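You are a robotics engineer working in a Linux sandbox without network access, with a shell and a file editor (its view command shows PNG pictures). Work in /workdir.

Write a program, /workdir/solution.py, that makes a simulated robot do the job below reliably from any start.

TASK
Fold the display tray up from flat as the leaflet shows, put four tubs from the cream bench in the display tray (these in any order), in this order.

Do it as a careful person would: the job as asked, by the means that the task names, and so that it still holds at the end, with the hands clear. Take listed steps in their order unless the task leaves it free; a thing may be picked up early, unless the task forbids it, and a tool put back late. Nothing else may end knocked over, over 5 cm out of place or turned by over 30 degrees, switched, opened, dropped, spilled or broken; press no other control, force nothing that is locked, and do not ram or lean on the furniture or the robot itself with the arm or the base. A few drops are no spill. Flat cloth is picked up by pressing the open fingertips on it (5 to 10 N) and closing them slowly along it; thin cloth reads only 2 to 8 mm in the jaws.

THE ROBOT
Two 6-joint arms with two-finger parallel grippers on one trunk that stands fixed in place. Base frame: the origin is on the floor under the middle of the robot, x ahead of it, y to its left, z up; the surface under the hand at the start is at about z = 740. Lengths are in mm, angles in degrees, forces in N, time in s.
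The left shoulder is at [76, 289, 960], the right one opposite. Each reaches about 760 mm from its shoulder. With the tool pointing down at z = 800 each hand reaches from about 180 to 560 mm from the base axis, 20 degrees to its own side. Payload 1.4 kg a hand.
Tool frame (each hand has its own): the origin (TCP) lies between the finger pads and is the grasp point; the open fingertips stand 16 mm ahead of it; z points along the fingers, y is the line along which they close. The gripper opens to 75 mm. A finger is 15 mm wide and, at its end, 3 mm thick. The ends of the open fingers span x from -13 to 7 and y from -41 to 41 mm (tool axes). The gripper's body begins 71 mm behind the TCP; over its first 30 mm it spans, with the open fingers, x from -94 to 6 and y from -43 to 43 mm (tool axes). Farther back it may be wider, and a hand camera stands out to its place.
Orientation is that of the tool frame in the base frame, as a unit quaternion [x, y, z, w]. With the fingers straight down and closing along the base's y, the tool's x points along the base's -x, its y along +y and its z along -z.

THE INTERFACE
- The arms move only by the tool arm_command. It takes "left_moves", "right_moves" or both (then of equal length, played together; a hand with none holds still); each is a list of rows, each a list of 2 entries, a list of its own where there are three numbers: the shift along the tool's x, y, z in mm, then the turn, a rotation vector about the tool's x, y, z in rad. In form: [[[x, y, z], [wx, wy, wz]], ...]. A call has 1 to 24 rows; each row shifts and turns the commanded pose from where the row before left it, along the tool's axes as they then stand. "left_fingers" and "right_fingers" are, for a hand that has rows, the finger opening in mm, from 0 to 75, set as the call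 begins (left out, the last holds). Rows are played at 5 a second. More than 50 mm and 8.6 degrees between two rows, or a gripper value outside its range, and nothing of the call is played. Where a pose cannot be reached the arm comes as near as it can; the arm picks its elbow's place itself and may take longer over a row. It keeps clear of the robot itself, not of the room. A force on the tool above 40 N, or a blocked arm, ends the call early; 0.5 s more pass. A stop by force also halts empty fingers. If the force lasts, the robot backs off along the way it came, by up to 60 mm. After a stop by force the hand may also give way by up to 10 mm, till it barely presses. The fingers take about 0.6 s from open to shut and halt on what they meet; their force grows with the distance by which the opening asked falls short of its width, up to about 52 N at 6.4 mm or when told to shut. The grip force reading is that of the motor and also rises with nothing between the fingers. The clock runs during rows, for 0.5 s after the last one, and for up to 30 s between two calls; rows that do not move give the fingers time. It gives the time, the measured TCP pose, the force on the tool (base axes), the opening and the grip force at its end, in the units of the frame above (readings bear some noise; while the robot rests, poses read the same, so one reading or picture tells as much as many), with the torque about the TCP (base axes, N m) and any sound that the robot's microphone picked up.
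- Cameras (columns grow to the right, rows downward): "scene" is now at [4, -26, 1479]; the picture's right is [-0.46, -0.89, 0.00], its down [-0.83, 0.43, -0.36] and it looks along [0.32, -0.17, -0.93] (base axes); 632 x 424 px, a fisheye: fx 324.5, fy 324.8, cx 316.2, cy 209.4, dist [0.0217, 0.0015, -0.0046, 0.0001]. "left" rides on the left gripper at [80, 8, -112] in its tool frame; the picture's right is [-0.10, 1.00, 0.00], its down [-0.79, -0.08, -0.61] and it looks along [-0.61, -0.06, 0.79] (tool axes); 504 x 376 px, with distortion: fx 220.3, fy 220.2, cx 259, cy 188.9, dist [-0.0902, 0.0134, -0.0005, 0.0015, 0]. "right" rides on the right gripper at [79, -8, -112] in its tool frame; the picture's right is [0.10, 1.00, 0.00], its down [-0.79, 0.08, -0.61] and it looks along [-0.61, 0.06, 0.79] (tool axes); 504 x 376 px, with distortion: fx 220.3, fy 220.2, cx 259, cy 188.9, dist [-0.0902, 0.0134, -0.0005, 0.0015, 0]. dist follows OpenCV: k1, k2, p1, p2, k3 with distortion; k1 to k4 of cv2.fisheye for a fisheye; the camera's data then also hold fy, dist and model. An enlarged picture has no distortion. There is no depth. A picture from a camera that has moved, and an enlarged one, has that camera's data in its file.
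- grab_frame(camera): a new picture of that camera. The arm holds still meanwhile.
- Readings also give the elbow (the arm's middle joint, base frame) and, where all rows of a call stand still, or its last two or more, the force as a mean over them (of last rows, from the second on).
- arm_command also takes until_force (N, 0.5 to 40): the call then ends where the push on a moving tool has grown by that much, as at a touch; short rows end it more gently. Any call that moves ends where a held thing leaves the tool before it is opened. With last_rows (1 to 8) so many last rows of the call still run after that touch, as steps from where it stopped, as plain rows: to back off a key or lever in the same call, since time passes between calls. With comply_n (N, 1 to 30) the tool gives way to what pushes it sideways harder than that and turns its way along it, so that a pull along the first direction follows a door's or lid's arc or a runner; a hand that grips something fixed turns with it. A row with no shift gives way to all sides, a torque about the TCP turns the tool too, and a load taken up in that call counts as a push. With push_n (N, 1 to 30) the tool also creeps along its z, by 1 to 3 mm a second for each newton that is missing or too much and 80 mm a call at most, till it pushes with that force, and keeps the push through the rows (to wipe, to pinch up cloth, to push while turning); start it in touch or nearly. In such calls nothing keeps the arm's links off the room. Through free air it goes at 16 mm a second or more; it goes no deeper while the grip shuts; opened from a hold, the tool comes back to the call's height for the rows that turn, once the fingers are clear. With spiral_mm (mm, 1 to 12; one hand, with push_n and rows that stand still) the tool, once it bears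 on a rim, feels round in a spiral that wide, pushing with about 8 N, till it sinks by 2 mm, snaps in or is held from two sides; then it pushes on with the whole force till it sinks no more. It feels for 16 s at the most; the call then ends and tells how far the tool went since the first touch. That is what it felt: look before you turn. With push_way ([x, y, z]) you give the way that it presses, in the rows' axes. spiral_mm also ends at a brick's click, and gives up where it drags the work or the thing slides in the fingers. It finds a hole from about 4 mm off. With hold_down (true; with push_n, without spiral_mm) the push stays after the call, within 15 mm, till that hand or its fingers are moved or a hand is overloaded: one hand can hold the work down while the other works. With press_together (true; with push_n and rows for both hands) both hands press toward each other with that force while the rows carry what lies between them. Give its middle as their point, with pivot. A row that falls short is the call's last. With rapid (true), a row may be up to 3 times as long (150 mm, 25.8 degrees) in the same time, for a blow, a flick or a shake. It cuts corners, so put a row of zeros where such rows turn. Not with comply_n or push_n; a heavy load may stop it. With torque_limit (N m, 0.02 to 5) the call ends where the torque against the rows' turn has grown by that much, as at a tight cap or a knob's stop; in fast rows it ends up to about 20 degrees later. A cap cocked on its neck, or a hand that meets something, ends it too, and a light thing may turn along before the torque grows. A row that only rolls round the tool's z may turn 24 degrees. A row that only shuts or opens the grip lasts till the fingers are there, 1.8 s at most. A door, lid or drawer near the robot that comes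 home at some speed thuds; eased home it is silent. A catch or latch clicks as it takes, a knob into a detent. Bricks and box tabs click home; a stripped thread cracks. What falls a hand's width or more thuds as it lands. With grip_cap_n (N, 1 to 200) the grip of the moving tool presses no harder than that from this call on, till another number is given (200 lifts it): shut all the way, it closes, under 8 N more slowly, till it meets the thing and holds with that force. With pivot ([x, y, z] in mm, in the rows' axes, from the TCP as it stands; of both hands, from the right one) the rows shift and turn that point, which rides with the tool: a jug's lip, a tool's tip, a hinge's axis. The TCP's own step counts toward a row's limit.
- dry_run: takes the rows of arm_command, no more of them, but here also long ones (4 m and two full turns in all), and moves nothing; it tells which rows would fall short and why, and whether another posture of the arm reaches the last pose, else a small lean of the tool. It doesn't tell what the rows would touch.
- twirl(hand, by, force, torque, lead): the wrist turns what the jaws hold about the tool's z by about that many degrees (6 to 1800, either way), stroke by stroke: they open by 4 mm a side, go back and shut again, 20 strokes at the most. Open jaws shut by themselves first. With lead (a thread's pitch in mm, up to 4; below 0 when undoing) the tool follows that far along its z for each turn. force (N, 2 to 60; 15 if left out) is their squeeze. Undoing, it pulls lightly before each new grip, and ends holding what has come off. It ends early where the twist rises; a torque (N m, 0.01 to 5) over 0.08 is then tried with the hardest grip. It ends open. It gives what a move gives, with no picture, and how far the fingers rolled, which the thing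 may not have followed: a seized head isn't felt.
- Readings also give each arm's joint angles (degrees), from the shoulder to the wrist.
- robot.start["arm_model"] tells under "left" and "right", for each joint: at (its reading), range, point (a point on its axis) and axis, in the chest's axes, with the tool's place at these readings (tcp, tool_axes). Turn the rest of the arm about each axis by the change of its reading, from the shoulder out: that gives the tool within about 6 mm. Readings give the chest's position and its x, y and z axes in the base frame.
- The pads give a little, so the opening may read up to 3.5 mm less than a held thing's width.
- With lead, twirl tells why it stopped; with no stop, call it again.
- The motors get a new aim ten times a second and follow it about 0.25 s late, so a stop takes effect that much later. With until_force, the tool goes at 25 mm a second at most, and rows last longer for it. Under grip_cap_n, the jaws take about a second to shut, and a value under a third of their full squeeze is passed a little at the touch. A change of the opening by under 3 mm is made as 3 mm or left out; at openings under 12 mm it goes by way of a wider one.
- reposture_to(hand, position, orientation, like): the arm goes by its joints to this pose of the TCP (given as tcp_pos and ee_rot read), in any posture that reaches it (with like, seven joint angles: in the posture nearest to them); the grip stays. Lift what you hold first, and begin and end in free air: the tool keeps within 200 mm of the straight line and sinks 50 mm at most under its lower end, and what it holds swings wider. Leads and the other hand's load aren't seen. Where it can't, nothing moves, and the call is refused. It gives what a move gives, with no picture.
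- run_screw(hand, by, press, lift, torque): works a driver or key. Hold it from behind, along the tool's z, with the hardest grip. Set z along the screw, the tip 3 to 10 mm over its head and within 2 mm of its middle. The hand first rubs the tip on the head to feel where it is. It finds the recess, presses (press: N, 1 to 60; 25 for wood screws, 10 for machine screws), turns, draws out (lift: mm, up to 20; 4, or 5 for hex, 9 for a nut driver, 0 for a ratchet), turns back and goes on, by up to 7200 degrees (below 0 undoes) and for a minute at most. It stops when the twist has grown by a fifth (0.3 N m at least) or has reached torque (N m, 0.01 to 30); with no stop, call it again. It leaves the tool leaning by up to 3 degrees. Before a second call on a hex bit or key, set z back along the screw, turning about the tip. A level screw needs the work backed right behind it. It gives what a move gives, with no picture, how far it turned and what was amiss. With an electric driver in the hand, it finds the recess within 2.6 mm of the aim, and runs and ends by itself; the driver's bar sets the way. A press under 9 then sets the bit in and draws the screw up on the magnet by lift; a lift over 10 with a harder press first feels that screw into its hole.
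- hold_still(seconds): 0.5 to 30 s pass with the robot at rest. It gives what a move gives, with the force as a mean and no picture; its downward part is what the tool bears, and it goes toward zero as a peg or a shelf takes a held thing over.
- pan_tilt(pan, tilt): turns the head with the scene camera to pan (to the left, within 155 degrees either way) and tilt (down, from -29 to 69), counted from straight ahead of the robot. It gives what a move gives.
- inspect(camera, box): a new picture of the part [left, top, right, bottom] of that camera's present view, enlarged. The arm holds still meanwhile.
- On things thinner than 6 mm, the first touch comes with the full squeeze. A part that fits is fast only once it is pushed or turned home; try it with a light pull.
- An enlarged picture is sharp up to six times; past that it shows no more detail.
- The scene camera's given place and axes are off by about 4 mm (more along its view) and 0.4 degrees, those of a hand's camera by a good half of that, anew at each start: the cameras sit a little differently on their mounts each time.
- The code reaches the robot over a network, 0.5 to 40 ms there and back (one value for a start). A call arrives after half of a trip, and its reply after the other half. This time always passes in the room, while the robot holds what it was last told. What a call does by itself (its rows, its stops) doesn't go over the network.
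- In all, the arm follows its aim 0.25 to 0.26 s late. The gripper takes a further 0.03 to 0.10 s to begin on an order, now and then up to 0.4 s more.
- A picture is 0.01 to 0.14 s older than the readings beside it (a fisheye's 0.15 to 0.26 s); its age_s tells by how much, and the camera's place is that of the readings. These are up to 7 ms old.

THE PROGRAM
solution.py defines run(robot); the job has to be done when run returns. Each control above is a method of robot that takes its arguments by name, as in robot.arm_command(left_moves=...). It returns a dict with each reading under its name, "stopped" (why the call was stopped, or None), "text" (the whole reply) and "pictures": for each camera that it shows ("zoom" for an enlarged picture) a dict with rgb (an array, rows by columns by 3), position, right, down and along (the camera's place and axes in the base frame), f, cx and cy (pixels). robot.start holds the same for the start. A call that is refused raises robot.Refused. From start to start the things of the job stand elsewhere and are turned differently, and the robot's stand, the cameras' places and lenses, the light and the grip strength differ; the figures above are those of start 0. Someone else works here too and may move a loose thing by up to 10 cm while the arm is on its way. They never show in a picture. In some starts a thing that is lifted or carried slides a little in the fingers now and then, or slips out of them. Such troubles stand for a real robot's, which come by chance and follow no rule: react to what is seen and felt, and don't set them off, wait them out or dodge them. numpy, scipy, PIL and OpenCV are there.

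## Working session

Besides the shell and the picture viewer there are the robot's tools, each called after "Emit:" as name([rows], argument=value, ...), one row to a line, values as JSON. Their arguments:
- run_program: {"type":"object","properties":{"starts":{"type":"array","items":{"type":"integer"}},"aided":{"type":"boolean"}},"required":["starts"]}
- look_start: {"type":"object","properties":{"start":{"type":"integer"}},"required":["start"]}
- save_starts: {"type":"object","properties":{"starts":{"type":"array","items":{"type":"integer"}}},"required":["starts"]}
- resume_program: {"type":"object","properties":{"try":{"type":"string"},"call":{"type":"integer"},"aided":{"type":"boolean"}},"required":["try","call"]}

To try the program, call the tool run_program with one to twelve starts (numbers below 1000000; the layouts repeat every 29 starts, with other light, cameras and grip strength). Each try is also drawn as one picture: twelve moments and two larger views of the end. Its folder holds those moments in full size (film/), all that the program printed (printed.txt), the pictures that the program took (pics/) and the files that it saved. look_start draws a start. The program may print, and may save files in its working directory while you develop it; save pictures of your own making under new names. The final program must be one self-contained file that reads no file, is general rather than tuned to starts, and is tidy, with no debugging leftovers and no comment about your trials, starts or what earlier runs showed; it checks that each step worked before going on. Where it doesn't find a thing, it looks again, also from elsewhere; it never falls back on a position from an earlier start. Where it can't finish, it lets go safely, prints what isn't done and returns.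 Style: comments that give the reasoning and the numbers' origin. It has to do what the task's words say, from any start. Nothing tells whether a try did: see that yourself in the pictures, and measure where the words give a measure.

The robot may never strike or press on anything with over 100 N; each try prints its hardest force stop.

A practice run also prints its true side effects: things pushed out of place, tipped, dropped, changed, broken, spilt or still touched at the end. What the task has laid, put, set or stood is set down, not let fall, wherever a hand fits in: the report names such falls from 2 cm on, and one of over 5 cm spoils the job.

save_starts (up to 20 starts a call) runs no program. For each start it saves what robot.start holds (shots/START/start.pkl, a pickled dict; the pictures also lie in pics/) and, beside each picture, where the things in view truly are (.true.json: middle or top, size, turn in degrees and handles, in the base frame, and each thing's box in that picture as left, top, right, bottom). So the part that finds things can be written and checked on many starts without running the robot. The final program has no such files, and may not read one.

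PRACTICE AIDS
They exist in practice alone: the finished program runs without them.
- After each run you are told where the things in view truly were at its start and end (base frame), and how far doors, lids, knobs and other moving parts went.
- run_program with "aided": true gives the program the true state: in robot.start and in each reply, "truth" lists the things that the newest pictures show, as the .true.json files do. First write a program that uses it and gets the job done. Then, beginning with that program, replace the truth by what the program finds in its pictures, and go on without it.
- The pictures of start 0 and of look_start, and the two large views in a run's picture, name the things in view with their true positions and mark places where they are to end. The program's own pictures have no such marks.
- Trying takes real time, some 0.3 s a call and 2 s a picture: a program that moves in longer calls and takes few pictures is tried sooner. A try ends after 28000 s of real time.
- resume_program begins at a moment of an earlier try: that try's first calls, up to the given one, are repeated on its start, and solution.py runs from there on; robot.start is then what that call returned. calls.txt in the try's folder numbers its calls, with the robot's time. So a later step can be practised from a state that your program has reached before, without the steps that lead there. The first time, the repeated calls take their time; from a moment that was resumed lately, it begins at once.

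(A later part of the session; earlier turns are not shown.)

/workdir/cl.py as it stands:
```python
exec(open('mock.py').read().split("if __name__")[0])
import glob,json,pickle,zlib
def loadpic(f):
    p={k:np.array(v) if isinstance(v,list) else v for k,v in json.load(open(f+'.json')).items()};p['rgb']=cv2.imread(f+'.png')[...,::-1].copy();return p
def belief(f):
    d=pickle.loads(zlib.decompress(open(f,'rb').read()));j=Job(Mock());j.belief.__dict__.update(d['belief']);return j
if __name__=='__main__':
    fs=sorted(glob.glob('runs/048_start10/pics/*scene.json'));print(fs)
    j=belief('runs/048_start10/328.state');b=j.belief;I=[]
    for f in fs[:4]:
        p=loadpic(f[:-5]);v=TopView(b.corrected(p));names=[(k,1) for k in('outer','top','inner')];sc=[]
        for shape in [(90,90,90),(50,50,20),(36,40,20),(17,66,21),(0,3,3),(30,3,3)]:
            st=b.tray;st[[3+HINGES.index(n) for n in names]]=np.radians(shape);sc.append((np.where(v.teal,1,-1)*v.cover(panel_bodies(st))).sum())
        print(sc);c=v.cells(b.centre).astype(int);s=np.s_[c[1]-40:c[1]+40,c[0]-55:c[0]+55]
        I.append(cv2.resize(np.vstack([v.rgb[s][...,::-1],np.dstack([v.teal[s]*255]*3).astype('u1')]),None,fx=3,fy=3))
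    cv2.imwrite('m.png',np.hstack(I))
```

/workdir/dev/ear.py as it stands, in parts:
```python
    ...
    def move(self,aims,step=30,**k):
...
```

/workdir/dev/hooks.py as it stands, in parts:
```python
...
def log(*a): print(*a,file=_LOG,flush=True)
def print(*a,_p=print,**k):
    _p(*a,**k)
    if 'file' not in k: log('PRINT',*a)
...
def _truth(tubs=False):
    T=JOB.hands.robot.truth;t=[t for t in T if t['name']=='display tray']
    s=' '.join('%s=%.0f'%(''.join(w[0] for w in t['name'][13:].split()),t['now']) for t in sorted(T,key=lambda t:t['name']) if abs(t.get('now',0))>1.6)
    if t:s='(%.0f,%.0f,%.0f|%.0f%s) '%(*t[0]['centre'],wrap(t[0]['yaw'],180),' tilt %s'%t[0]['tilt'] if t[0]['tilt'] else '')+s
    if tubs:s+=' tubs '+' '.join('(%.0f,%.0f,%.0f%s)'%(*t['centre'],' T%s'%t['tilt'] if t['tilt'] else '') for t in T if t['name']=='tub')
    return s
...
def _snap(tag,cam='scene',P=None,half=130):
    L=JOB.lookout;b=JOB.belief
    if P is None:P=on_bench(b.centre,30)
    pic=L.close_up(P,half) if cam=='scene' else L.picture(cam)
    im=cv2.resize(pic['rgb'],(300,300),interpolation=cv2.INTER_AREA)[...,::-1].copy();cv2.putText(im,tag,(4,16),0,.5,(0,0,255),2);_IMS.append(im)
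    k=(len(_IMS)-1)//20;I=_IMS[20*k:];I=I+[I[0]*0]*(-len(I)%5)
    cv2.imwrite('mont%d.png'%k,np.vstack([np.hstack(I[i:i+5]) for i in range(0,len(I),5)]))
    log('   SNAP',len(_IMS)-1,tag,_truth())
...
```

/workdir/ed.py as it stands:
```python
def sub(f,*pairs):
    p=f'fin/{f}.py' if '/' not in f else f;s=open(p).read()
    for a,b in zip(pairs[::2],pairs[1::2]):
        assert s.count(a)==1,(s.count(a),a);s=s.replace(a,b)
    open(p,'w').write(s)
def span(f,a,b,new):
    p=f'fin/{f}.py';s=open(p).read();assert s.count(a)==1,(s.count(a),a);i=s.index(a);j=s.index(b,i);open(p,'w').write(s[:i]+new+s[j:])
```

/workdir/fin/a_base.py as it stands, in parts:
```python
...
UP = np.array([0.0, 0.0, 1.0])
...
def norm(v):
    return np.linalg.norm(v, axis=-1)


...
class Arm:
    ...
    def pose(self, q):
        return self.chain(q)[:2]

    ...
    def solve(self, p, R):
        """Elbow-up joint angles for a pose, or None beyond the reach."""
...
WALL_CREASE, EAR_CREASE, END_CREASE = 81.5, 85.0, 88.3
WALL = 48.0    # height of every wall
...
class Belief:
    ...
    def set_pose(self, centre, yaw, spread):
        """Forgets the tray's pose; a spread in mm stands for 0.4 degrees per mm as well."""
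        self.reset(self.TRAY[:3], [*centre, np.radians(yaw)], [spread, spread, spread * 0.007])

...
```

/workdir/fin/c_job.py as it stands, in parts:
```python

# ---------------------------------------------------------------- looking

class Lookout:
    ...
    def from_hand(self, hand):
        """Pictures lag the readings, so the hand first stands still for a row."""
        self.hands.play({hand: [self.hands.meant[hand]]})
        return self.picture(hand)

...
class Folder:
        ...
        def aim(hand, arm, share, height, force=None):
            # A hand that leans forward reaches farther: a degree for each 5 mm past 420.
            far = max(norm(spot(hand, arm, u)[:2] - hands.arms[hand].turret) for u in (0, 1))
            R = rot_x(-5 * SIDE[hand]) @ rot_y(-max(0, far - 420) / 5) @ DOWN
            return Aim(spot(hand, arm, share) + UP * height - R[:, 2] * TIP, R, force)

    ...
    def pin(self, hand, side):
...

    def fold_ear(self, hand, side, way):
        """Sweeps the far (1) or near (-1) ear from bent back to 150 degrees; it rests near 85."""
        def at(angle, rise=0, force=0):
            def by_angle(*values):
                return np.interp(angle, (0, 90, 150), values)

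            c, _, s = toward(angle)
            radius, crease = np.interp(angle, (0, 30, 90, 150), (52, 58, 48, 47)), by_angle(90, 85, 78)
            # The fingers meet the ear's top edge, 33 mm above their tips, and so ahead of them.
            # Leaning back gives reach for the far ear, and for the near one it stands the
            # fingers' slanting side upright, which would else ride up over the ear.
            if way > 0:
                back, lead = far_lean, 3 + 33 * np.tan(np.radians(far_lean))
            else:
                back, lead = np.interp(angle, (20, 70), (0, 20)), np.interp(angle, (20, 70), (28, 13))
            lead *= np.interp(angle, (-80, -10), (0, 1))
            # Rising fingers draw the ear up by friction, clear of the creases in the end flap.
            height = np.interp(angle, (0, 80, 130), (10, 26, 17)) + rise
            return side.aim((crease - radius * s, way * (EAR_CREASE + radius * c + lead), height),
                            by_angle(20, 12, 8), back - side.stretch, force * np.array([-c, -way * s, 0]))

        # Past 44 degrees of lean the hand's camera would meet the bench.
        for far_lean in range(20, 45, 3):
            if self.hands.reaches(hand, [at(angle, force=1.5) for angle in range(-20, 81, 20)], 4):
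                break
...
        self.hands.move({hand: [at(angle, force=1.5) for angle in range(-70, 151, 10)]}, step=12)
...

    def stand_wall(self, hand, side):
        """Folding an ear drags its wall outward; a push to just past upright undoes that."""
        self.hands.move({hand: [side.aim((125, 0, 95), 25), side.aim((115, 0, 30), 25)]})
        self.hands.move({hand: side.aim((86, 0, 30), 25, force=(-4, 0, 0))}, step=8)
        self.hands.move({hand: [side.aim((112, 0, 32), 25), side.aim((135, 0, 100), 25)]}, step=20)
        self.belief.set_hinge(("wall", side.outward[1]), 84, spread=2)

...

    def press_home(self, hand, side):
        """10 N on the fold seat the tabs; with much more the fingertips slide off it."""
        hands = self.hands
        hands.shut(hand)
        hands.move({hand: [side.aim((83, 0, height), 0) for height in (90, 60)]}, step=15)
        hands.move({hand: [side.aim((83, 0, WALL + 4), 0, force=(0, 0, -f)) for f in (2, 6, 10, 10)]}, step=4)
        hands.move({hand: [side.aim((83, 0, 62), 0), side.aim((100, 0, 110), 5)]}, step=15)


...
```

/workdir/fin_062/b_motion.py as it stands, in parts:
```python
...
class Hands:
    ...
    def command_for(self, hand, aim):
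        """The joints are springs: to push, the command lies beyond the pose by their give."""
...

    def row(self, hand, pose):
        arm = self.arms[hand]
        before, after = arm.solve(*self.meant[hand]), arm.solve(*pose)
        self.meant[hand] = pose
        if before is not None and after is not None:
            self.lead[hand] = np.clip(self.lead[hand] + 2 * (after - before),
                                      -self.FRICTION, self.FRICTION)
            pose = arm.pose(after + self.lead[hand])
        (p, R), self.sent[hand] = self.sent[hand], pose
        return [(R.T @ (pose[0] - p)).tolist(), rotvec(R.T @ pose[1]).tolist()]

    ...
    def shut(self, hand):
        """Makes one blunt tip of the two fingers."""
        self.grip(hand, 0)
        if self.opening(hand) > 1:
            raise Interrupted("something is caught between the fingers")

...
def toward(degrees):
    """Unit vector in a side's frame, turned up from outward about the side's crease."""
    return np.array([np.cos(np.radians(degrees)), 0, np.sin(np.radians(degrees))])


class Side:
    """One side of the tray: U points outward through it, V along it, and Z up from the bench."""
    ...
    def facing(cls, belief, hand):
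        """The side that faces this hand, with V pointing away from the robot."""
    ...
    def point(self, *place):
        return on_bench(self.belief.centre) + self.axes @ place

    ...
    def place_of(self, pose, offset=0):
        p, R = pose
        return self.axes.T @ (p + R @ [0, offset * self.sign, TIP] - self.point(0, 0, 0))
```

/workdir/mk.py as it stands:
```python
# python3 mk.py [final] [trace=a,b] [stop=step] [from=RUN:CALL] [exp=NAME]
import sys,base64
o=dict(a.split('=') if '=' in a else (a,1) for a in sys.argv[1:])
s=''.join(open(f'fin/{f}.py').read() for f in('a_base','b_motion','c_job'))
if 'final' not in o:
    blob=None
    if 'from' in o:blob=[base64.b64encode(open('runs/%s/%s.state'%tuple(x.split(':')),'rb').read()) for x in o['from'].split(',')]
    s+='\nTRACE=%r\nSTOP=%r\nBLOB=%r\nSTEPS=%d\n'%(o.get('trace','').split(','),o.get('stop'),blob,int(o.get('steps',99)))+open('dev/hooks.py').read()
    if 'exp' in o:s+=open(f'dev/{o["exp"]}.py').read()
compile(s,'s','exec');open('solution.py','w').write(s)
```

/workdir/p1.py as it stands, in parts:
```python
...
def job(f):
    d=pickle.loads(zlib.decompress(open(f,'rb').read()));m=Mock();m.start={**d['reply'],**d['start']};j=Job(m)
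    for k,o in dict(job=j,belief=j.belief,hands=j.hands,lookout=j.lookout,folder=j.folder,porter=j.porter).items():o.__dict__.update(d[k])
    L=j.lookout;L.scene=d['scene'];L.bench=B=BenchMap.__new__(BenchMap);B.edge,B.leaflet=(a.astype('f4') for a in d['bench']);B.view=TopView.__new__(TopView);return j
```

```bash
cd /workdir; awk '/angle/,/END/' runs/066_start18/log.txt | cut -c1-200
```

```text
   angle ('wall', np.int64(-1)) 84 | T (443,-7,741|1) bw=84 lbe=-38 rbe=-38
 127   182 fold_ear    r [144.   88.5   8.8] L [18 19] e [ 2.5 -5.3 -0.6] F [0 1 2] w 0.0 42.3
 128   183 fold_ear    r [133.1 120.4  12.2] L [19 21] e [ 0.1  0.8 -0.3] F [ 1 -6  2] w 0.0 41.9
       end  q [11.1 60.7 66.6 31.7 74.2 13.6] q-cmd [ 0.  -0.3  0.3 -0.9  0.1 -0.7] [133.1 120.4  12.2] t 183.3 []
       hold q [11.1 60.8 66.5 32.3 74.2 13.7] q-cmd [ 0.  -0.2  0.1 -0.2  0.  -0.7] [133.2 118.4  11.6] t 184.3 []
 130   185 fold_ear    r [121.1 138.1  12.9] L [19 21] e [1.1 1.8 0.4] F [ 1 -7  2] w 0.0 42.1
       end  q [11.9 66.  56.1 36.8 74.2 14.4] q-cmd [-0.1 -0.4  0.3 -1.  -0.  -0.9] [121.1 138.1  12.9] t 185.3 []
       hold q [12.  66.1 56.  37.3 74.3 14.5] q-cmd [-0.  -0.4  0.2 -0.6 -0.1 -0.8] [120.7 136.6  12.7] t 186.3 []
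 132   187 fold_ear    r [104.5 152.   12.8] L [19 21] e [1.2 4.1 0.6] F [ 2 -8  1] w 0.0 42.8
       end  q [13.2 72.  44.1 42.6 74.5 15.7] q-cmd [-0.2  0.4 -1.4 -0.2 -0.3 -0.9] [104.5 152.   12.8] t 187.3 []
       hold q [13.3 72.3 43.7 43.4 74.7 16. ] q-cmd [-0.1  0.5 -1.5  0.4 -0.  -0.6] [104.7 150.2  11.8] t 188.3 []
 134   189 fold_ear    r [ 85.3 156.1  16.5] L [20 21] e [0.4 4.8 4.7] F [ 0 -1  2] w 0.0 42.5
       end  q [15.  75.5 36.4 46.6 75.  17.5] q-cmd [-0.1 -0.1 -1.1 -0.4 -0.3 -0.8] [ 85.3 156.1  16.5] t 189.3 []
       hold q [15.  76.  36.1 47.4 75.2 17.6] q-cmd [-0.1  0.5 -1.8  0.9 -0.2 -0.7] [ 86.2 152.5  12.6] t 190.3 []
   SNAP 0 e0 (443,-7,741|1) bw=84 lbe=-5
 137   191 fold_ear    r [ 66.4 148.8   9.4] L [18 19] e [ 1.5 -1.4 -4.9] F [ 1 -3 -1] w 0.0 42.5
       end  q [17.5 80.9 26.  53.5 77.3 18.9] q-cmd [-0.2  1.5 -2.4  1.1 -0.6 -1. ] [ 66.4 148.8   9.4] t 191.3 []
       hold q [17.6 81.1 25.4 54.  77.6 19.1] q-cmd [-0.1  1.8 -3.4  1.8 -0.2 -0.8] [ 66.8 149.1  10.4] t 192.4 []
   SNAP 1 e20 (443,-7,741|1) bw=84 lbe=22
 140   193 fold_ear    r [ 47.2 146.2  21.1] L [16 21] e [-0.1  6.7  2.7] F [0 1 0] w 0.0 42.3
       end  q [20.1 77.9 29.6 51.4 80.2 20.7] q-cmd [-0.2  0.6 -1.4  0.  -0.4 -0.8] [ 47.2 146.2  21.1] t 193.4 []
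       hold q [20.1 77.8 29.7 51.9 80.6 20.8] q-cmd [-0.2  0.1 -0.4 -0.   0.  -0.8] [ 49.1 144.5  21. ] t 194.4 []
   SNAP 2 e40 (443,-7,741|1) bw=89 lbe=40
 143   195 fold_ear    r [ 38.6 139.2  29.8] L [15 23] e [ 0.8 16.9  7.2] F [ 3 -2  3] w 0.0 42.7
       end  q [21.9 71.7 40.1 45.5 83.3 22. ] q-cmd [-0.5 -0.1 -0.4 -2.5  0.1 -0.8] [ 38.6 139.2  29.8] t 195.4 []
       hold q [22.1 72.  40.2 47.6 83.5 22. ] q-cmd [-0.3  0.3 -0.7 -0.1  0.4 -0.8] [ 41.  128.9  23.5] t 196.5 []
   SNAP 3 e60 (443,-7,741|1) bw=91 lbe=57
 146   198 fold_ear    r [ 37.8 107.6  20.6] L [12 20] e [ 2.1  4.  -4. ] F [ 0  3 -2] w 0.0 42.3
       end  q [23.6 67.2 49.8 44.2 85.2 22.5] q-cmd [-0.4  0.7 -0.1 -0.6 -0.4 -1. ] [ 37.8 107.6  20.6] t 197.5 []
       hold q [23.7 67.1 49.6 44.2 85.4 22.5] q-cmd [-0.3  0.7 -0.3 -0.6 -0.2 -1. ] [ 37.9 108.7  21.6] t 198.6 []
   SNAP 4 e80 (443,-7,741|1) bw=89 lbe=86
 149   200 fold_ear    r [37.9 93.1 20.8] L [10 20] e [0.3 6.5 0.2] F [-3  9  0] w 0.0 42.5
       end  q [24.9 63.5 56.5 41.7 87.4 22.9] q-cmd [-0.3  1.  -1.5  0.4 -0.3 -0.9] [37.9 93.1 20.8] t 199.6 []
       hold q [24.9 63.5 56.6 41.6 87.5 23. ] q-cmd [-0.3  0.9 -1.3  0.1 -0.2 -0.8] [37.9 93.2 20.9] t 200.6 []
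END t 201 real 93
```

```bash
cd /workdir; cat p1.py; cat mock.py; cat > t1.py <<'E'
from p1 import *
j=job('runs/062_start18/104.state');H=j.hands;b=j.belief
print({h:a.turret for h,a in H.arms.items()},np.degrees(H.arms['right'].limits))
for cx,cy in((425,0),(448,0),(470,0),(490,0),(470,60),(470,-60),(490,90)):
  b.set_pose((cx,cy),0,1);S=Side.facing(b,'right');arm=H.arms['right'];o=[]
  for ang in(-40,0,20,45,70,90,120):
    c,_,s=toward(ang)
    for back in range(-10,50):
        lead=3+33*np.tan(np.radians(max(back,0)))
        pl=(np.interp(ang,(0,90,150),(90,85,78))-53*s,85+53*c+lead,15)
        a=S.aim(pl,np.interp(ang,(0,90,150),(20,12,8)),back-S.stretch);q=arm.solve(*H.command_for('right',a))
        if q is not None and np.degrees(q[2])>40:break
    d=norm(S.point(pl[0],pl[1]-lead,15)[:2]-arm.turret);o.append('%d:%d d%.0f'%(ang,back,d))
  print(cx,cy,o)
E
python3 t1.py
```

```text
exec(open('cl.py').read().split("if __name__=='__main__':\n    fs")[0])
def job(f):
    d=pickle.loads(zlib.decompress(open(f,'rb').read()));m=Mock();m.start={**d['reply'],**d['start']};j=Job(m)
    for k,o in dict(job=j,belief=j.belief,hands=j.hands,lookout=j.lookout,folder=j.folder,porter=j.porter).items():o.__dict__.update(d[k])
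    L=j.lookout;L.scene=d['scene'];L.bench=B=BenchMap.__new__(BenchMap);B.edge,B.leaflet=(a.astype('f4') for a in d['bench']);B.view=TopView.__new__(TopView);return j
import pickle,sys,inspect as I
exec(''.join(open(f'fin/{f}.py').read() for f in('a_base','b_motion','c_job')))
np.set_printoptions(precision=1,suppress=True,linewidth=160)
class Mock:
    Refused=KeyError
    def __init__(s,n=3):
        s.start=pickle.load(open(f'shots/{n}/start.pkl','rb'));s.r=dict(s.start);s.worst={};s.t=0
        s.c={h:(np.array(s.r[h+'_tcp_pos'],float),Rotation.from_quat(s.r[h+'_ee_rot']).as_matrix()) for h in HANDS}
    def arm_command(s,**kw):
        st=[f.function for f in I.stack(0)[1:6]];name=[f for f in st if f not in('play','move','swing','grip','insist','shut')][0]
        n=max(len(kw.get(h+'_moves',[])) for h in HANDS);s.t+=n/5+.5
        for i in range(n):
            for h in HANDS:
                if h+'_moves' not in kw:continue
                d,w=kw[h+'_moves'][i];assert norm(d)<50 and norm(w)<.15,(name,d,w)
                p,R=s.c[h];s.c[h]=(p+R@d,R@rot(w));k=(name,h[0]);sl=s.job.hands.arms[h].slack(*s.c[h])
                s.worst[k]=min(s.worst.get(k,99),sl)
        for h in HANDS:
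            s.r[h+'_tcp_pos']=s.c[h][0];s.r[h+'_ee_rot']=Rotation.from_matrix(s.c[h][1]).as_quat()
            if h+'_fingers' in kw:s.r[h+'_gripper_width']={'tuck':10,'swivel':2.5,'pick':46}.get(name,0) if kw[h+'_fingers']<5 else kw[h+'_fingers']
        s.r['text']='';s.r['stopped']=None;return dict(s.r)
def fresh(c,yaw,n=3):
    m=Mock(n);j=m.job=Job(m);b=j.belief;b.set_pose(c,yaw,1);L=j.lookout
    b.feel_height=lambda *a:0;L.confirm_tray=lambda h,**k:0;L.tray_from=lambda h:1;L.angle_of=lambda *a:85;L.tray_from=lambda h:[b.set_hinge(n,20) for n in HINGES if n[0]=='zz'] or 1
    j.hands.reaches_=j.hands.reaches;L.park();return m,j
if __name__=='__main__':
  for cx in(420,450,485):
    for cy in(0,60,90):
      for dyaw in (-8,8):
        m,j=fresh((cx,cy),dyaw);err=''
        try:
            for h in HANDS:j.folder.fold_side(h);j.lookout.park()
            j.folder.swivel(np.array([cx,cy]),90);j.lookout.park();j.belief.set_pose((cx,cy),90+dyaw,1)
            for h in HANDS:j.folder.fold_end(h);j.lookout.park();e=Side.facing(j.belief,h).outward[0];j.belief.set_hinge(('outer',e),48);j.belief.set_hinge(('top',e),48);j.folder.fold_end(h);j.lookout.park()
        except Interrupted as e:err=str(e)
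        print(cx,cy,round(m.t),err,' '.join('%s/%s=%.0f'%(*k,v) for k,v in m.worst.items() if v<5))
{'right': array([  60. , -299.8]), 'left': array([ 60. , 300.2])} [[-148.  173.]
 [ -88.  118.]
 [  22.  175.]
 [ -88.   88.]
 [   2.  178.]
 [-118.  118.]]
425 0 ['-40:8 d521', '0:13 d545', '20:14 d550', '45:14 d548', '70:11 d537', '90:8 d524', '120:2 d499']
448 0 ['-40:14 d543', '0:19 d566', '20:20 d571', '45:20 d568', '70:17 d557', '90:14 d544', '120:8 d519']
470 0 ['-40:19 d564', '0:25 d587', '20:26 d591', '45:26 d588', '70:23 d577', '90:20 d563', '120:13 d538']
490 0 ['-40:25 d583', '0:30 d606', '20:32 d609', '45:31 d606', '70:28 d595', '90:25 d580', '120:19 d555']
470 60 ['-40:23 d585', '0:30 d611', '20:33 d617', '45:33 d616', '70:31 d607', '90:28 d594', '120:22 d570']
470 -60 ['-40:18 d548', '0:22 d568', '20:22 d570', '45:21 d565', '70:17 d552', '90:14 d537', '120:7 d511']
490 90 ['-40:32 d616', '0:41 d642', '20:45 d649', '45:47 d649', '70:45 d640', '90:41 d627', '120:33 d603']
```

```bash
cd /workdir; python3 - <<'E'
from ed import *
span('c_job','    def fold_ear(self','    def stand_wall','''    def fold_ear(self, hand, side, way):
        """Sweeps the far (1) or near (-1) ear from bent back to 150 degrees; it rests near 85."""
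        def at(angle, rise=0, force=0):
            def by_angle(*values):
                return np.interp(angle, (0, 90, 150), values)

            c, _, s = toward(angle)
            radius = by_angle(52, 52, 47)
            u, v = by_angle(90, 85, 78) - radius * s, way * (EAR_CREASE + radius * c)
            # Rising fingers draw the ear up by friction, clear of the creases in the end flap.
            height = np.interp(angle, (0, 60, 120), (10, 21, 16)) + rise
            # Fingers that overhang the ear meet its top edge, 33 mm above their tips and so ahead
            # of them, and press it down. At the far ear they lean back only to keep the elbow
            # bent; past 44 degrees the camera would meet the bench. At the near ear, leaning
            # back stands their slanting side upright.
            if way > 0:
                distance = norm(side.point(u, v, 0)[:2] - self.hands.arms[hand].turret)
                back = np.clip((distance - 490) / 3.5, 3, 44)
                lead = 3 + 33 * np.tan(np.radians(back))
            else:
                back, lead = np.interp(angle, (20, 70), (0, 20)), np.interp(angle, (20, 70), (28, 13))
            lead *= np.interp(angle, (-80, -10), (0, 1))
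            return side.aim((u, v + way * lead, height), by_angle(20, 12, 8), back - side.stretch,
                            force * np.array([-c, -way * s, 0]))

        self.hands.move({hand: [at(-80, 80), at(-80)]}, fingers={hand: 0})
        self.hands.move({hand: [at(angle, force=1.5) for angle in range(-70, 151, 10)]}, step=12)
        self.hands.move({hand: [at(130), at(120, 35), at(120, 80)]}, step=15)

''')
E
python3 mock.py; python3 mk.py from=062_start18:104 exp=ear
```

```text
420 0 413  fold_ear/l=3
420 0 412  fold_ear/r=3
420 60 414  
420 60 415  
420 90 417  park/l=5 fold_ear/l=-1 swivel/l=4
420 90 416  
450 0 415  fold_ear/l=3 swivel/r=1
450 0 415  fold_ear/r=4 swivel/l=1
450 60 419  fold_ear/l=-99
450 60 418  
450 90 425  fold_ear/l=-99
450 90 423  
485 0 421  
485 0 421  
485 60 428  fold_ear/l=-99
485 60 427  
485 90 433  fold_ear/l=-99
485 90 432  
```

Emit:
resume_program(try="062_start18", call=104, aided=true)

```text
start 18: the program ran to its end; ended at 201 s after 46 calls; force stops 0; side effects: tub tray is still touched; tub tray left back ear is still touched; picture: runs/067_start18/film.png
truly, at the start (base frame, mm): display tray middle [467.0, 12.0, 741.0], turned -103.0 degrees; tub middle [565.0, 298.0, 780.0], turned -96.0 degrees; display tray inside top [471.0, 12.0, 743.0], turned -103.0 degrees; tub middle [604.0, -266.0, 780.0], turned -122.0 degrees; tub middle [442.0, 319.0, 780.0], turned -96.0 degrees; tub middle [415.0, -240.0, 780.0], turned -80.0 degrees; display tray left front ear middle [392.0, 154.0, 741.0], turned to 0.0 degrees (shut 90.0, open 0.0); display tray right front ear middle [339.0, -83.0, 741.0], turned to 0.0 degrees (shut 90.0, open 0.0); display tray front wall middle [364.0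, 36.0, 741.0], turned to 0.0 degrees (shut 90.0, open 0.0); display tray left outer wall middle [492.0, 122.0, 741.0], turned to 0.0 degrees (shut 90.0, open 0.0); display tray right wall top middle [437.0, -124.0, 741.0], turned to 0.0 degrees (shut 90.0, open 0.0); display tray right outer wall middle [443.0, -97.0, 741.0], turned to 0.0 degrees (shut 90.0, open 0.0); display tray left wall top middle [498.0, 149.0, 741.0], turned to 0.0 degrees (shut 90.0, open 0.0); display tray right inner wall middle [431.0, -150.0, 741.0], turned to 0.0 degrees (shut 90.0, open 0.0); display tray left inner wall middle [503.0, 175.0, 741.0], turned to 0.0 degrees (shut 90.0, open 0.0); display tray right back ear middle [542.0, -129.0, 741.0], turned to 0.0 degrees (shut 90.0, open 0.0)
truly, at the end (base frame, mm): display tray middle [443.0, -7.0, 741.0], turned -179.0 degrees; display tray inside top [443.0, -11.0, 743.0], turned -179.0 degrees; tub middle [422.0, -374.0, 780.0], turned -101.0 degrees; tub middle [604.0, -266.0, 780.0], turned -122.0 degrees; display tray left back ear middle [510.0, -57.0, 765.0], turned to 121.5 degrees (shut 90.0, open 0.0); display tray left outer wall middle [555.0, -4.0, 742.0], turned to 0.0 degrees (shut 90.0, open 0.0); display tray left wall top middle [582.0, -4.0, 742.0], turned to -0.0 degrees (shut 90.0, open 0.0); display tray front wall middle [440.0, 98.0, 741.0], turned to 0.0 degrees (shut 90.0, open 0.0); display tray back wall middle [445.0, -89.0, 766.0], turned to 88.3 degrees (shut 90.0, open 0.0); display tray left inner wall middle [609.0, -3.0, 742.0], turned to -0.0 degrees (shut 90.0, open 0.0); display tray right outer wall middle [330.0, -10.0, 742.0], turned to 0.0 degrees (shut 90.0, open 0.0); display tray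 right wall top middle [303.0, -11.0, 742.0], turned to -0.1 degrees (shut 90.0, open 0.0); display tray left front ear middle [561.0, 100.0, 742.0], turned to 1.1 degrees (shut 90.0, open 0.0); display tray right front ear middle [319.0, 94.0, 742.0], turned to 1.0 degrees (shut 90.0, open 0.0); display tray right back ear middle [331.0, -114.0, 764.0], turned to -37.5 degrees (shut 90.0, open 0.0); display tray right inner wall middle [276.0, -11.0, 742.0], turned to 0.1 degrees (shut 90.0, open 0.0)
truly, parts that move: display tray left front ear turns from 90 (shut) to 0 (open) degrees: 0 at the start, 0 to 1.1 on the way, 1.1 at the end; display tray right front ear turns from 90 (shut) to 0 (open) degrees: 0 at the start, 0 to 1.1 on the way, 1 at the end; display tray front wall turns from 90 (shut) to 0 (open) degrees: 0 at the start, 0 to 0 on the way, 0 at the end; display tray left outer wall turns from 90 (shut) to 0 (open) degrees: 0 at the start, 0 to 0.2 on the way, 0 at the end; display tray right wall top turns from 90 (shut) to 0 (open) degrees: 0 at the start, -0.1 to 0 on the way, -0.1 at the end; display tray right outer wall turns from 90 (shut) to 0 (open) degrees: 0 at the start, 0 to 0.2 on the way, 0 at the end; display tray left wall top turns from 90 (shut) to 0 (open) degrees: 0 at the start, 0 to 0 on the way, -0 at the end; display tray right inner wall turns from 90 (shut) to 0 (open) degrees: 0 at the start, 0 to 0.1 on the way, 0.1 at the end
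```

```bash
cd /workdir; awk '/angle/,/END/' runs/067_start18/log.txt | cut -c1-200
```

```text
   angle ('wall', np.int64(-1)) 84 | T (443,-7,741|1) bw=84 lbe=-38 rbe=-38
 127   182 fold_ear    r [143.9  89.9  11.2] L [19  6] e [ 2.4 -3.8  1.6] F [1 0 1] w 0.0 41.6
 128   183 fold_ear    r [133.8 114.7   9.1] L [20 12] e [ 0.7 -3.2 -2.4] F [ 0  2 -2] w 0.0 42.3
       end  q [10.6 70.3 47.1 50.7 71.8 11. ] q-cmd [-0.   0.6 -0.3  1.3 -0.4 -0.8] [133.8 114.7   9.1] t 183.3 []
       hold q [10.6 70.3 47.  50.3 71.9 11.1] q-cmd [-0.1  0.6 -0.4  0.9 -0.3 -0.7] [133.8 116.9   9.6] t 184.3 []
 130   185 fold_ear    r [121.5 133.9  11.6] L [20 17] e [ 1.4 -1.1 -0.4] F [ 1 -3  0] w 0.0 42.5
       end  q [11.7 70.2 47.3 45.4 73.  13.3] q-cmd [-0.2  0.8 -1.2  1.8 -0.6 -1.1] [121.5 133.9  11.6] t 185.3 []
       hold q [11.7 70.2 47.3 45.2 73.1 13.5] q-cmd [-0.1  0.7 -1.1  1.6 -0.4 -0.9] [121.4 134.8  12. ] t 186.3 []
 132   187 fold_ear    r [105.1 147.5  10.6] L [19 21] e [ 1.7 -0.8 -1.3] F [ 2 -8  1] w 0.0 42.1
       end  q [13.3 70.5 47.7 40.6 74.6 15.8] q-cmd [-0.2  0.1 -0.4  1.3 -0.6 -1.1] [105.1 147.5  10.6] t 187.3 []
       hold q [13.4 70.5 47.5 40.4 74.7 16. ] q-cmd [-0.1  0.1 -0.5  1.1 -0.4 -1. ] [104.7 149.   11.4] t 188.3 []
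 134   189 fold_ear    r [ 86.1 153.5  12.4] L [19 23] e [1.1 0.1 1.2] F [0 7 0] w 0.0 42.3
       end  q [15.4 70.6 47.7 37.9 76.3 18.4] q-cmd [-0.1  0.6 -1.2  1.7 -0.4 -0.9] [ 86.1 153.5  12.4] t 189.3 []
       hold q [15.4 70.6 47.7 37.9 76.4 18.6] q-cmd [-0.1  0.5 -1.   1.4 -0.3 -0.7] [ 86.2 153.9  12.6] t 190.3 []
   SNAP 0 e0 (443,-7,741|1) bw=84 lbe=-2
 137   191 fold_ear    r [ 66.9 150.   13.4] L [18 24] e [ 0.7  0.6 -0.8] F [ 1 -1 -3] w 0.0 42.5
       end  q [18.  70.4 47.5 37.6 79.2 20.1] q-cmd [-0.2  0.7 -0.6  0.3 -0.6 -0.9] [ 66.9 150.   13.4] t 191.3 []
       hold q [18.  70.5 47.2 37.7 79.4 20.1] q-cmd [-0.2  0.8 -1.   0.5 -0.5 -0.9] [ 67.  151.5  14.3] t 192.3 []
   SNAP 1 e20 (443,-7,741|1) bw=84 lbe=22
 140   193 fold_ear    r [ 52.  141.4  15.8] L [16 24] e [ 1.8  2.6 -1.3] F [ 0  1 -2] w 0.0 42.8
       end  q [20.3 69.8 47.6 38.8 82.  21.2] q-cmd [-0.2  0.6 -0.1 -1.  -0.4 -1. ] [ 52.  141.4  15.8] t 193.4 []
       hold q [20.3 69.8 47.5 39.  82.2 21.4] q-cmd [-0.2  0.5  0.1 -1.  -0.1 -0.8] [ 52.5 141.   15.8] t 194.4 []
   SNAP 2 e40 (443,-7,741|1) bw=86 lbe=45
 143   196 fold_ear    r [ 41.3 126.1  18.8] L [14 22] e [ 2.3  3.5 -1.3] F [-1  5 -2] w 0.0 42.2
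       end  q [22.3 69.2 47.  42.4 83.9 22.2] q-cmd [-0.3  0.2  0.8 -1.8 -0.2 -0.8] [ 41.3 126.1  18.8] t 195.6 []
       hold q [22.3 69.3 46.6 42.9 84.  22.2] q-cmd [-0.3  0.4  0.2 -1.1 -0.  -0.7] [ 41.7 125.7  19.4] t 196.7 []
   SNAP 3 e60 (443,-7,741|1) bw=87 lbe=66
 146   198 fold_ear    r [ 34.3 109.6  18.9] L [12 19] e [0.9 6.6 0.7] F [ 3 -7  2] w 0.0 42.4
       end  q [23.8 70.2 43.9 48.1 84.9 22.6] q-cmd [-0.3  0.1 -0.7 -1.2 -0.1 -0.8] [ 34.3 109.6  18.9] t 197.7 []
       hold q [23.8 70.2 43.9 48.2 84.9 22.6] q-cmd [-0.2  0.2 -0.9 -1.  -0.  -0.8] [ 34.4 109.2  19. ] t 198.7 []
   SNAP 4 e80 (443,-7,741|1) bw=88 lbe=86
 149   200 fold_ear    r [35.4 90.5 18. ] L [11 14] e [1.1 8.1 1.4] F [ 3 -7  2] w 0.0 42.4
       end  q [24.6 70.9 41.8 54.  85.  22.5] q-cmd [-0.3  0.2 -1.  -1.2  0.4 -0.4] [35.4 90.5 18. ] t 199.8 []
       hold q [24.6 70.9 41.8 54.5 85.  22.5] q-cmd [-0.3  0.2 -1.  -0.7  0.4 -0.4] [36.2 88.3 17.6] t 200.8 []
END t 201 real 108
```

```bash
cd /workdir; python3 - <<'E'
from ed import *
span('c_job','    def fold_ear(self','    def stand_wall','''    def fold_ear(self, hand, side, way):
        """Sweeps the far (1) or near (-1) ear from bent back to 150 degrees; it rests near 85.

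        Fingers that overhang the ear meet its top edge, 33 mm above their tips and so ahead of
        them, and press it down. So they overhang as little as they can, and rise as they sweep,
        which draws the ear up by friction, clear of the creases in the end flap."""
        def leaning(angle, rise, force, back, lead):
            def by_angle(*values):
                return np.interp(angle, (0, 90, 150), values)

            c, _, s = toward(angle)
            radius, lead = by_angle(52, 52, 47), lead * np.interp(angle, (-80, -10), (0, 1))
            place = (by_angle(90, 85, 78) - radius * s, way * (EAR_CREASE + radius * c + lead),
                     np.interp(angle, (0, 60, 120), (10, 21, 16)) + rise)
            return side.aim(place, by_angle(20, 12, 8), back - side.stretch, force * np.array([-c, -way * s, 0]))

        def at(angle, rise=0, force=0):
            if way < 0:  # leaning back by 20 degrees stands the fingers' slanting side upright
                return leaning(angle, rise, force, *(np.interp(angle, (20, 70), v) for v in ((0, 20), (28, 13))))
            # Leaning back gives reach; past 44 degrees the hand's camera would meet the bench.
            for back in range(3, 45):
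                aim = leaning(angle, rise, force, back, 3 + 33 * np.tan(np.radians(back)))
                if self.hands.nimble(hand, aim):
                    break
            return aim

        self.hands.move({hand: [at(-80, 80), at(-80)]}, fingers={hand: 0})
        self.hands.move({hand: [at(angle, force=1.5) for angle in range(-70, 151, 10)]}, step=12)
        self.hands.move({hand: [at(130), at(120, 35), at(120, 80)]}, step=15)

''')
sub('b_motion','''    def row(self, hand, pose):''','''    def nimble(self, hand, aim):
        """With its elbow bent by less than 44 degrees, the arm trails its aim by up to 20 mm."""
        q = self.arms[hand].solve(*self.command_for(hand, aim))
        return q is not None and q[2] > np.radians(44)

    def row(self, hand, pose):''')
E
time python3 mock.py
```

```text
420 0 413  
420 0 412  
420 60 414  
420 60 415  
420 90 417  park/l=5 swivel/l=4
420 90 416  
450 0 415  swivel/r=1
450 0 415  swivel/l=1
450 60 419  
450 60 418  
450 90 425  
450 90 423  
485 0 421  
485 0 421  
485 60 427  
485 60 427  
485 90 433  
485 90 432  
real	0m47.944s
user	0m47.949s
sys	0m0.168s
```

```bash
cd /workdir; for d in runs/062_*; do echo -n "${d#runs/062_} "; grep "see scene" $d/log.txt | tail -1 | sed 's/.*| T//'; done; cat lock.py; awk '/^STEP 263/,/^STEP 3/' runs/062_start14/log.txt | grep -A40 roll_over | cut -c1-190 | head -70
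```

```text
start10  (446,-9,741|-88) lfe=90 lwt=92
start13  (441,6,741|89) lfe=90 liw=90 low=89 lwt=89 rfe=90 rwt=91
start14  (446,-11,741|-88) lfe=90 row=89 rwt=89
start15  (436,80,741|-89) fw=89 lfe=90 liw=98 low=90 lwt=81
start16  (425,64,741|-90) bw=89 riw=93 row=89 rwt=86
start17  (496,21,741|-90) lfe=90
start18  (454,-11,741|88) lfe=90
start19  (447,-7,741|-88) low=89 lwt=90 rbe=90 rwt=88
start20  (431,-13,741|-88) low=89 lwt=86 rbe=90 rwt=90
start21  (450,-13,741|-88) lbe=90 low=89 lwt=85 rwt=92
start3  (446,-8,741|-88) lfe=90 rfe=90 row=89 rwt=87
start8  (462,72,741|-90) bw=89 riw=85 row=89 rwt=94
exec(open('p1.py').read())
import os,copy
from multiprocessing import Pool
def one(d):
    st=sorted(glob.glob(d+'/*.state'),key=lambda f:int(os.path.basename(f)[:-6]));j=job(st[-1]);b=j.belief;o=[]
    for f in sorted(glob.glob(d+'/pics/*zoom.json'))[-2:-1]:
        pic=loadpic(f[:-5]);c,y=b.centre,b.yaw;x,P=b.x.copy(),b.P.copy()
        for dx,dy in((0,0),(8,0),(14,0),(22,0),(35,0),(-10,0),(-20,0),(0,12),(0,30),(12,12)):
            b.x,b.P=x.copy(),P.copy();b.set_pose(c+[dx,dy],y,6);ok=b.see_tray(pic,least=0);e=norm(b.centre-c)
            o.append(('.' if e<2.5 else '%.0f'%e)+'/%.0f'%(b.quality[0]*100))
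    return d[5:]+' '+' '.join(o)
cv2.setNumThreads(1)
with Pool(4) as p:print('\n'.join(p.map(one,sorted(glob.glob('runs/062*')))))
 287   444 roll_over   l [69.  -1.8 43. ] L [1 0] e [ 7.2 -2.2  2.2] F [ 5 -4  4] w 40.3 0.2
 288   445 roll_over   l [80.8  0.3 26.8] L [ 0 -1] e [-8.1  0.9  5.7] F [ 0 -3  5] w 34.3 1.1
 288   445 roll_over   r [10.5  0.1  4.2] L [26  0] e [-12.8   3.2  16.4] F [ 0  3 11] w 0.0 46.0
 289   446 roll_over   l [84.2  0.3 17.6] L [-1  0] e [-10.8   1.1   4.6] F [-3 -1  6] w 26.5 1.7
 289   446 roll_over   r [10.3  0.2  4.2] L [26  0] e [-13.    3.3  16.4] F [ 0  2 11] w 0.0 45.9
 290   448 tuck        l [85.8 -0.8 20. ] L [0 0] e [ 1.2 -0.7  3. ] F [-2  7  0] w 8.6 39.0
 291   449 tuck        l [84.7 -0.3 20.5] L [0 0] e [ 0.2 -0.2  3.5] F [ 5 -5 -1] w 12.7 0.9
 292   450 tuck        l [85.8 -0.1 20.4] L [-1  0] e [ 1.2 -0.   3.3] F [ 7 -8  0] w 8.6 26.5
 293   452 tuck        l [89.1 -0.1 17.2] L [-1  0] e [-1.6 -1.1 12.1] F [-2  4 20] w 8.8 26.5
 294   453 tuck        l [89.1 -0.7 15.7] L [-1  0] e [-3.9 -2.1 16.1] F [ 1 -1 26] w 8.8 27.2
 295   454 tuck        l [88.4 -0.5 19.4] L [0 0] e [-0.7  0.2  3.6] F [ 1 -3  3] w 8.8 26.4
 296   455 tuck        l [89.4 -3.7 17.5] L [0 0] e [ 0.3 -2.9  1.8] F [0 0 0] w 25.7 0.0
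 297   456 tuck        l [83.  -1.3 18.1] L [0 0] e [-1.4 -1.2  1.2] F [ 3 -6  1] w 25.7 0.1
 298   458 tuck        l [86.2 -1.6 17.8] L [-1  0] e [ 1.5 -1.5  0.8] F [ 6 -6  2] w 8.6 42.0
 299   459 tuck        l [84.8 -3.1 17.9] L [ 0 -1] e [ 0.2 -3.   0.9] F [-1  1  1] w 13.5 0.2
 300   461 tuck        l [86.3 -2.8 17.9] L [-1 -1] e [ 1.6 -2.7  0.9] F [-2  7  2] w 8.8 31.9
 301   462 tuck        l [90.1 -1.9 13.8] L [-1 -1] e [-3.1 -3.1 15.4] F [ 1 -1 25] w 8.8 32.2
 302   464 tuck        l [91.5 -3.9 11.5] L [-1 -1] e [-4.1 -5.4 18.5] F [-2  3 29] w 8.8 32.8
 303   465 tuck        l [89.2 -2.4 16.9] L [1 0] e [-2.   1.5  5.5] F [-4  7  5] w 8.8 32.2 heard: click, click
 304   466 tuck        l [90.7 -5.6 15.6] L [0 0] e [-0.6 -1.5  4.2] F [-1  0  0] w 25.7 0.1
 305   468 tuck        l [ 81.2   2.  101.5] L [1 0] e [-2.5  1.9  1.5] F [ 1  0 -2] w 25.7 0.0
 306   469 press_home  l [ 81.5  -0.6 104.5] L [0 0] e [-2.3 -0.5  4.6] F [-2  4  0] w 0.0 45.6
 307   470 press_home  l [81.7 -1.  62.3] L [0 0] e [-1.2 -0.8  2.4] F [1 0 2] w 0.0 45.9
 308   472 press_home  l [82.1  2.9 44.8] L [0 0] e [-4.2  1.4  2.1] F [-2  0  3] w 0.0 45.5
 309   474 press_home  l [101.5   0.4 108.7] L [ 5 -1] e [ 1.5  0.5 -1.3] F [-2  3 -1] w 0.0 46.8
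 310   475 unpin       r [11.5  0.9  9.6] L [25  0] e [1.6 1.  1.5] F [-2  6 -2] w 0.0 46.1
 311   476 unpin       r [19.2  1.4 98.7] L [25  0] e [-0.8  1.3 -1.3] F [-1  1 -2] w 0.0 46.3
   see scene True q 0.72 m 4 [446.1 -10.5] -88.5 [86 85 89 89 82 87 89 90 90 91 90 90] | T (446,-11,741|-88) rfe=90 row=89 rwt=89
   found [369.5 360. ] [482.9 361.4] [ 351.3 -358.9] [ 472.1 -357.3] filled 0 | T  (351,-361,780) (367,358,780) (480,360,780) (473,-360,780)
STEP 315 t 480 real 945 stand_in_tray site [440.   0.]
```

```bash
cd /workdir; for d in runs/062_*; do echo "${d#runs/062_} "; grep -E "press_home|click" $d/log.txt | awk '/click/{print} /press_home/{n++; if(n%4==3)print}' | cut -c12-140; done
```

```text
start10 
tuck        r [85.6 -0.7 13.2] L [0 0] e [-1.1 -3.9 14.9] F [ 1  1 25] w 8.8 24.9 heard: click, click
press_home  r [82.3  0.6 50.4] L [0 0] e [-1.9 -1.8  7.4] F [ 2 -4 14] w 0.0 40.0
tuck        l [84.8  0.5 16.5] L [0 0] e [ 0.3  0.4 -0.5] F [ 0  2 -1] w 8.8 26.8 heard: click, click
press_home  l [82.9 -1.  50.8] L [0 0] e [-3.6 -1.5  8. ] F [ 1 -2 17] w 0.0 41.0
start13 
tuck        r [85.5 -0.9 13.5] L [-1  0] e [-3.4  0.1 10.3] F [ 1  3 22] w 9.0 16.4 heard: click, click
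press_home  r [82.1 -0.8 51.3] L [0 0] e [-4.3 -0.6  8.1] F [-1  4 18] w 0.0 44.6
tuck        l [89.3 -3.1 12.2] L [-1 -1] e [-6.1  2.1 16.2] F [ 0  1 29] w 9.0 27.7 heard: click, click
press_home  l [82.7 -0.4 51.7] L [0 0] e [-4.3  1.1  8.3] F [-1  3 16] w 0.0 46.0
start14 
tuck        r [87.7 -1.4 15.4] L [1 1] e [-1.4  2.2  5.4] F [-1  1  6] w 8.8 31.5 heard: click, click
press_home  r [83.4 -1.7 51.1] L [ 0 -1] e [-1.7 -1.7  7.8] F [ 1 -3 17] w 0.0 45.8
tuck        l [89.2 -2.4 16.9] L [1 0] e [-2.   1.5  5.5] F [-4  7  5] w 8.8 32.2 heard: click, click
press_home  l [82.1  2.9 44.8] L [0 0] e [-4.2  1.4  2.1] F [-2  0  3] w 0.0 45.5
start15 
tuck        r [89.6 -6.2  8.3] L [-1  9] e [-10.1  10.4  16.4] F [-1  0 28] w 9.0 25.2 heard: click, click
press_home  r [82.4 -3.1 52.1] L [ 0 10] e [-5.8  3.  10.2] F [-1  3 20] w 0.0 40.4
tuck        l [91.2 -2.4 11.7] L [-1  9] e [-1.2  7.1  9.2] F [ 1 -1 28] w 9.0 23.4 heard: click, click
press_home  l [82.2 -2.7 44.4] L [0 9] e [-3.5  1.9 -0.6] F [ 0 -1  3] w 0.0 40.8
start16 
tuck        r [87.7 -1.  13.5] L [0 6] e [-2.3  1.3  9.5] F [ 0  0 19] w 9.2 16.6 heard: click, click
press_home  r [84.  -1.7 51.9] L [0 5] e [-2.1 -0.4  9. ] F [ 0  1 16] w 0.0 40.8
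tuck        l [90.3  0.8 14.6] L [-1  6] e [0.8 2.  8.1] F [-1  2 22] w 8.9 22.5 heard: click, click
press_home  l [83.7 -1.  49.4] L [0 6] e [-1.  -0.4  4.5] F [-2  4 13] w 0.0 41.6
start17 
tuck        r [86.4 -0.3 17.8] L [-1 10] e [ 1.8 -0.3  0.8] F [-4  7  3] w 9.0 24.9 heard: click, click
press_home  r [80.9 -0.1 51.8] L [ 0 10] e [-5.5  5.5 10. ] F [ 2 -4 16] w 0.0 38.3
tuck        l [89.4 -0.5 15.1] L [-1 11] e [-3.3  7.9 11.8] F [ 1 -4 22] w 9.0 22.1 heard: click, click
press_home  l [82.  -5.2 42.5] L [ 0 10] e [-5.1  0.7  0.1] F [ 2 -4  2] w 0.0 38.1
start18 
tuck        r [87.2 -1.2 12.5] L [-1 -1] e [-1.2 -5.4 20. ] F [ 0  3 30] w 9.0 28.4 heard: click, click
press_home  r [83.6  2.4 50.8] L [0 0] e [-0.8 -0.1  8.3] F [-1  5 15] w 0.0 42.2
tuck        l [87.2 -2.6 11.3] L [0 0] e [-4.4 -1.2 13.6] F [-1  2 23] w 9.0 18.8 heard: click, click
press_home  l [82.1 -1.5 50.7] L [0 0] e [-4.4 -1.6  8.3] F [ 2 -2 16] w 0.0 41.9
start19 
tuck        r [87.2 -1.8 10.8] L [-1 -1] e [-3.8  0.4 12.1] F [-1  2 24] w 9.0 19.9 heard: click, click
press_home  r [82.8 -1.1 51.3] L [0 0] e [-3.2 -0.7  8.1] F [ 0 -1 17] w 0.0 44.5
tuck        l [90.9 -2.1  9.6] L [-1 -1] e [-3.4 -1.7 15.3] F [ 0 -2 28] w 9.0 28.7 heard: click, click
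press_home  l [82.7 -1.7 51. ] L [ 0 -1] e [-3.7 -2.   8.1] F [ 0  0 17] w 0.0 44.6
start20 
tuck        r [88.2 -2.7 13.3] L [0 0] e [-1.7 -4.2 13.4] F [-2  2 22] w 9.0 22.3 heard: click, click
press_home  r [83.7 -1.2 51.3] L [0 0] e [-1.6 -2.6  8. ] F [-1  3 15] w 0.0 44.6
tuck        l [87.5 -2.4 12.3] L [-1 -1] e [-3.3 -3.2 13.3] F [ 0  1 26] w 9.0 24.7 heard: click, click
press_home  l [81.3 -0.8 49. ] L [0 0] e [-4.5 -1.9  5.8] F [-2  4 16] w 0.0 44.3
start21 
tuck        r [84.9 -1.9 14. ] L [0 0] e [-1.6 -1.2  9.5] F [ 2 -1 18] w 9.3 16.7 heard: click, click
press_home  r [83.3 -2.  51.4] L [0 0] e [-1.4 -2.1  8.2] F [ 0  1 17] w 0.0 45.1
tuck        l [85.2 -1.  17.3] L [ 0 -1] e [ 0.7 -0.9  0.2] F [ 2 -1  0] w 9.0 26.1 heard: click, click
press_home  l [82.3  0.7 51.6] L [0 0] e [-4.2  1.7  8.7] F [-2  3 19] w 0.0 45.9
start3 
tuck        r [84.5 -2.4 12.4] L [ 0 -1] e [-3.9 -0.7 13.4] F [ 0  0 24] w 9.0 18.2 heard: click, click
press_home  r [82.8 -1.2 51.2] L [0 0] e [-2.6 -0.9  7.9] F [ 1 -3 17] w 0.0 38.0
tuck        l [88.8 -5.3 13.1] L [-1 -1] e [-2.7 -8.1 18.8] F [ 0  2 28] w 9.0 24.1 heard: click, click
press_home  l [82.6 -2.7 51.2] L [0 0] e [-2.7 -4.5  8.5] F [-2  4 15] w 0.0 39.6
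start8 
tuck        r [91.7 -4.7 12.2] L [0 9] e [-6.4  7.7 14.6] F [-1  0 23] w 9.0 22.5 heard: click, click
press_home  r [85.4 -3.9 49.9] L [ 0 10] e [-3.5  2.   8.1] F [ 1 -1 14] w 0.0 36.8
tuck        l [88.8  1.1 16.4] L [ 0 11] e [-0.9  4.3  4.4] F [-2  5  9] w 9.0 24.1 heard: click, click
press_home  l [83.1 -2.5 50. ] L [0 9] e [-3.7  4.9  6. ] F [ 0  1 17] w 0.0 38.6
```

```bash
cd /workdir; grep STEP runs/062_start15/log.txt | tail -7; python3 - <<'E'
from ed import *
span('c_job','    def press_home(self','# ------------------------------------------------','''    def press_home(self, hand, side, middle):
        """10 N on the fold seat the tabs; with much more the fingertips slide off it.

        The fold is only 9 mm wide. If the fingertips sink past it, they try again beside that."""
        hands = self.hands
        hands.shut(hand)
        for u in (middle, middle + 3, middle - 3):
            hands.move({hand: [side.aim((u, 0, height), 0) for height in (75, 60)]}, step=15)
            hands.move({hand: [side.aim((u, 0, WALL + 4), 0, force=(0, 0, -f)) for f in (2, 6, 10, 10)]}, step=4)
            if side.place_of(hands.pose(hand))[2] > WALL - 0.5:
                break
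            hands.move({hand: side.aim(side.place_of(hands.pose(hand)) + UP * 25, 0)}, step=15)
        hands.move({hand: [side.aim((u, 0, 62), 0), side.aim((100, 0, 110), 5)]}, step=15)


''')
E
cat > dev/ph.py <<'E'

def experiment(job):
    F=job.folder;S=Side.facing(job.belief,'left');F.pin('left',S)
    def T():
        job.lookout.from_hand('left');a=_truth();_snap('p');log('   hand',a)
    T()
    for u in(88,86,84):
        F.press_home('left',S,u);T()
E

```

```text
STEP 233 t 358 real 730 fold_end right site [430.  75.]
STEP 284 t 431 real 857 fold_end left site [430.  75.]
STEP 328 t 494 real 968 stand_in_tray site [430.  75.]
STEP 344 t 517 real 1001 stand_in_tray site [430.  75.]
STEP 361 t 543 real 1039 stand_in_tray site [430.  75.]
STEP 377 t 564 real 1069 stand_in_tray site [430.  75.]
STEP 394 t 589 real 1102 None site [430.  75.]
```

```bash
cd /workdir; python3 mk.py from=062_start15:328 exp=ph
```

```text
(no output)
```

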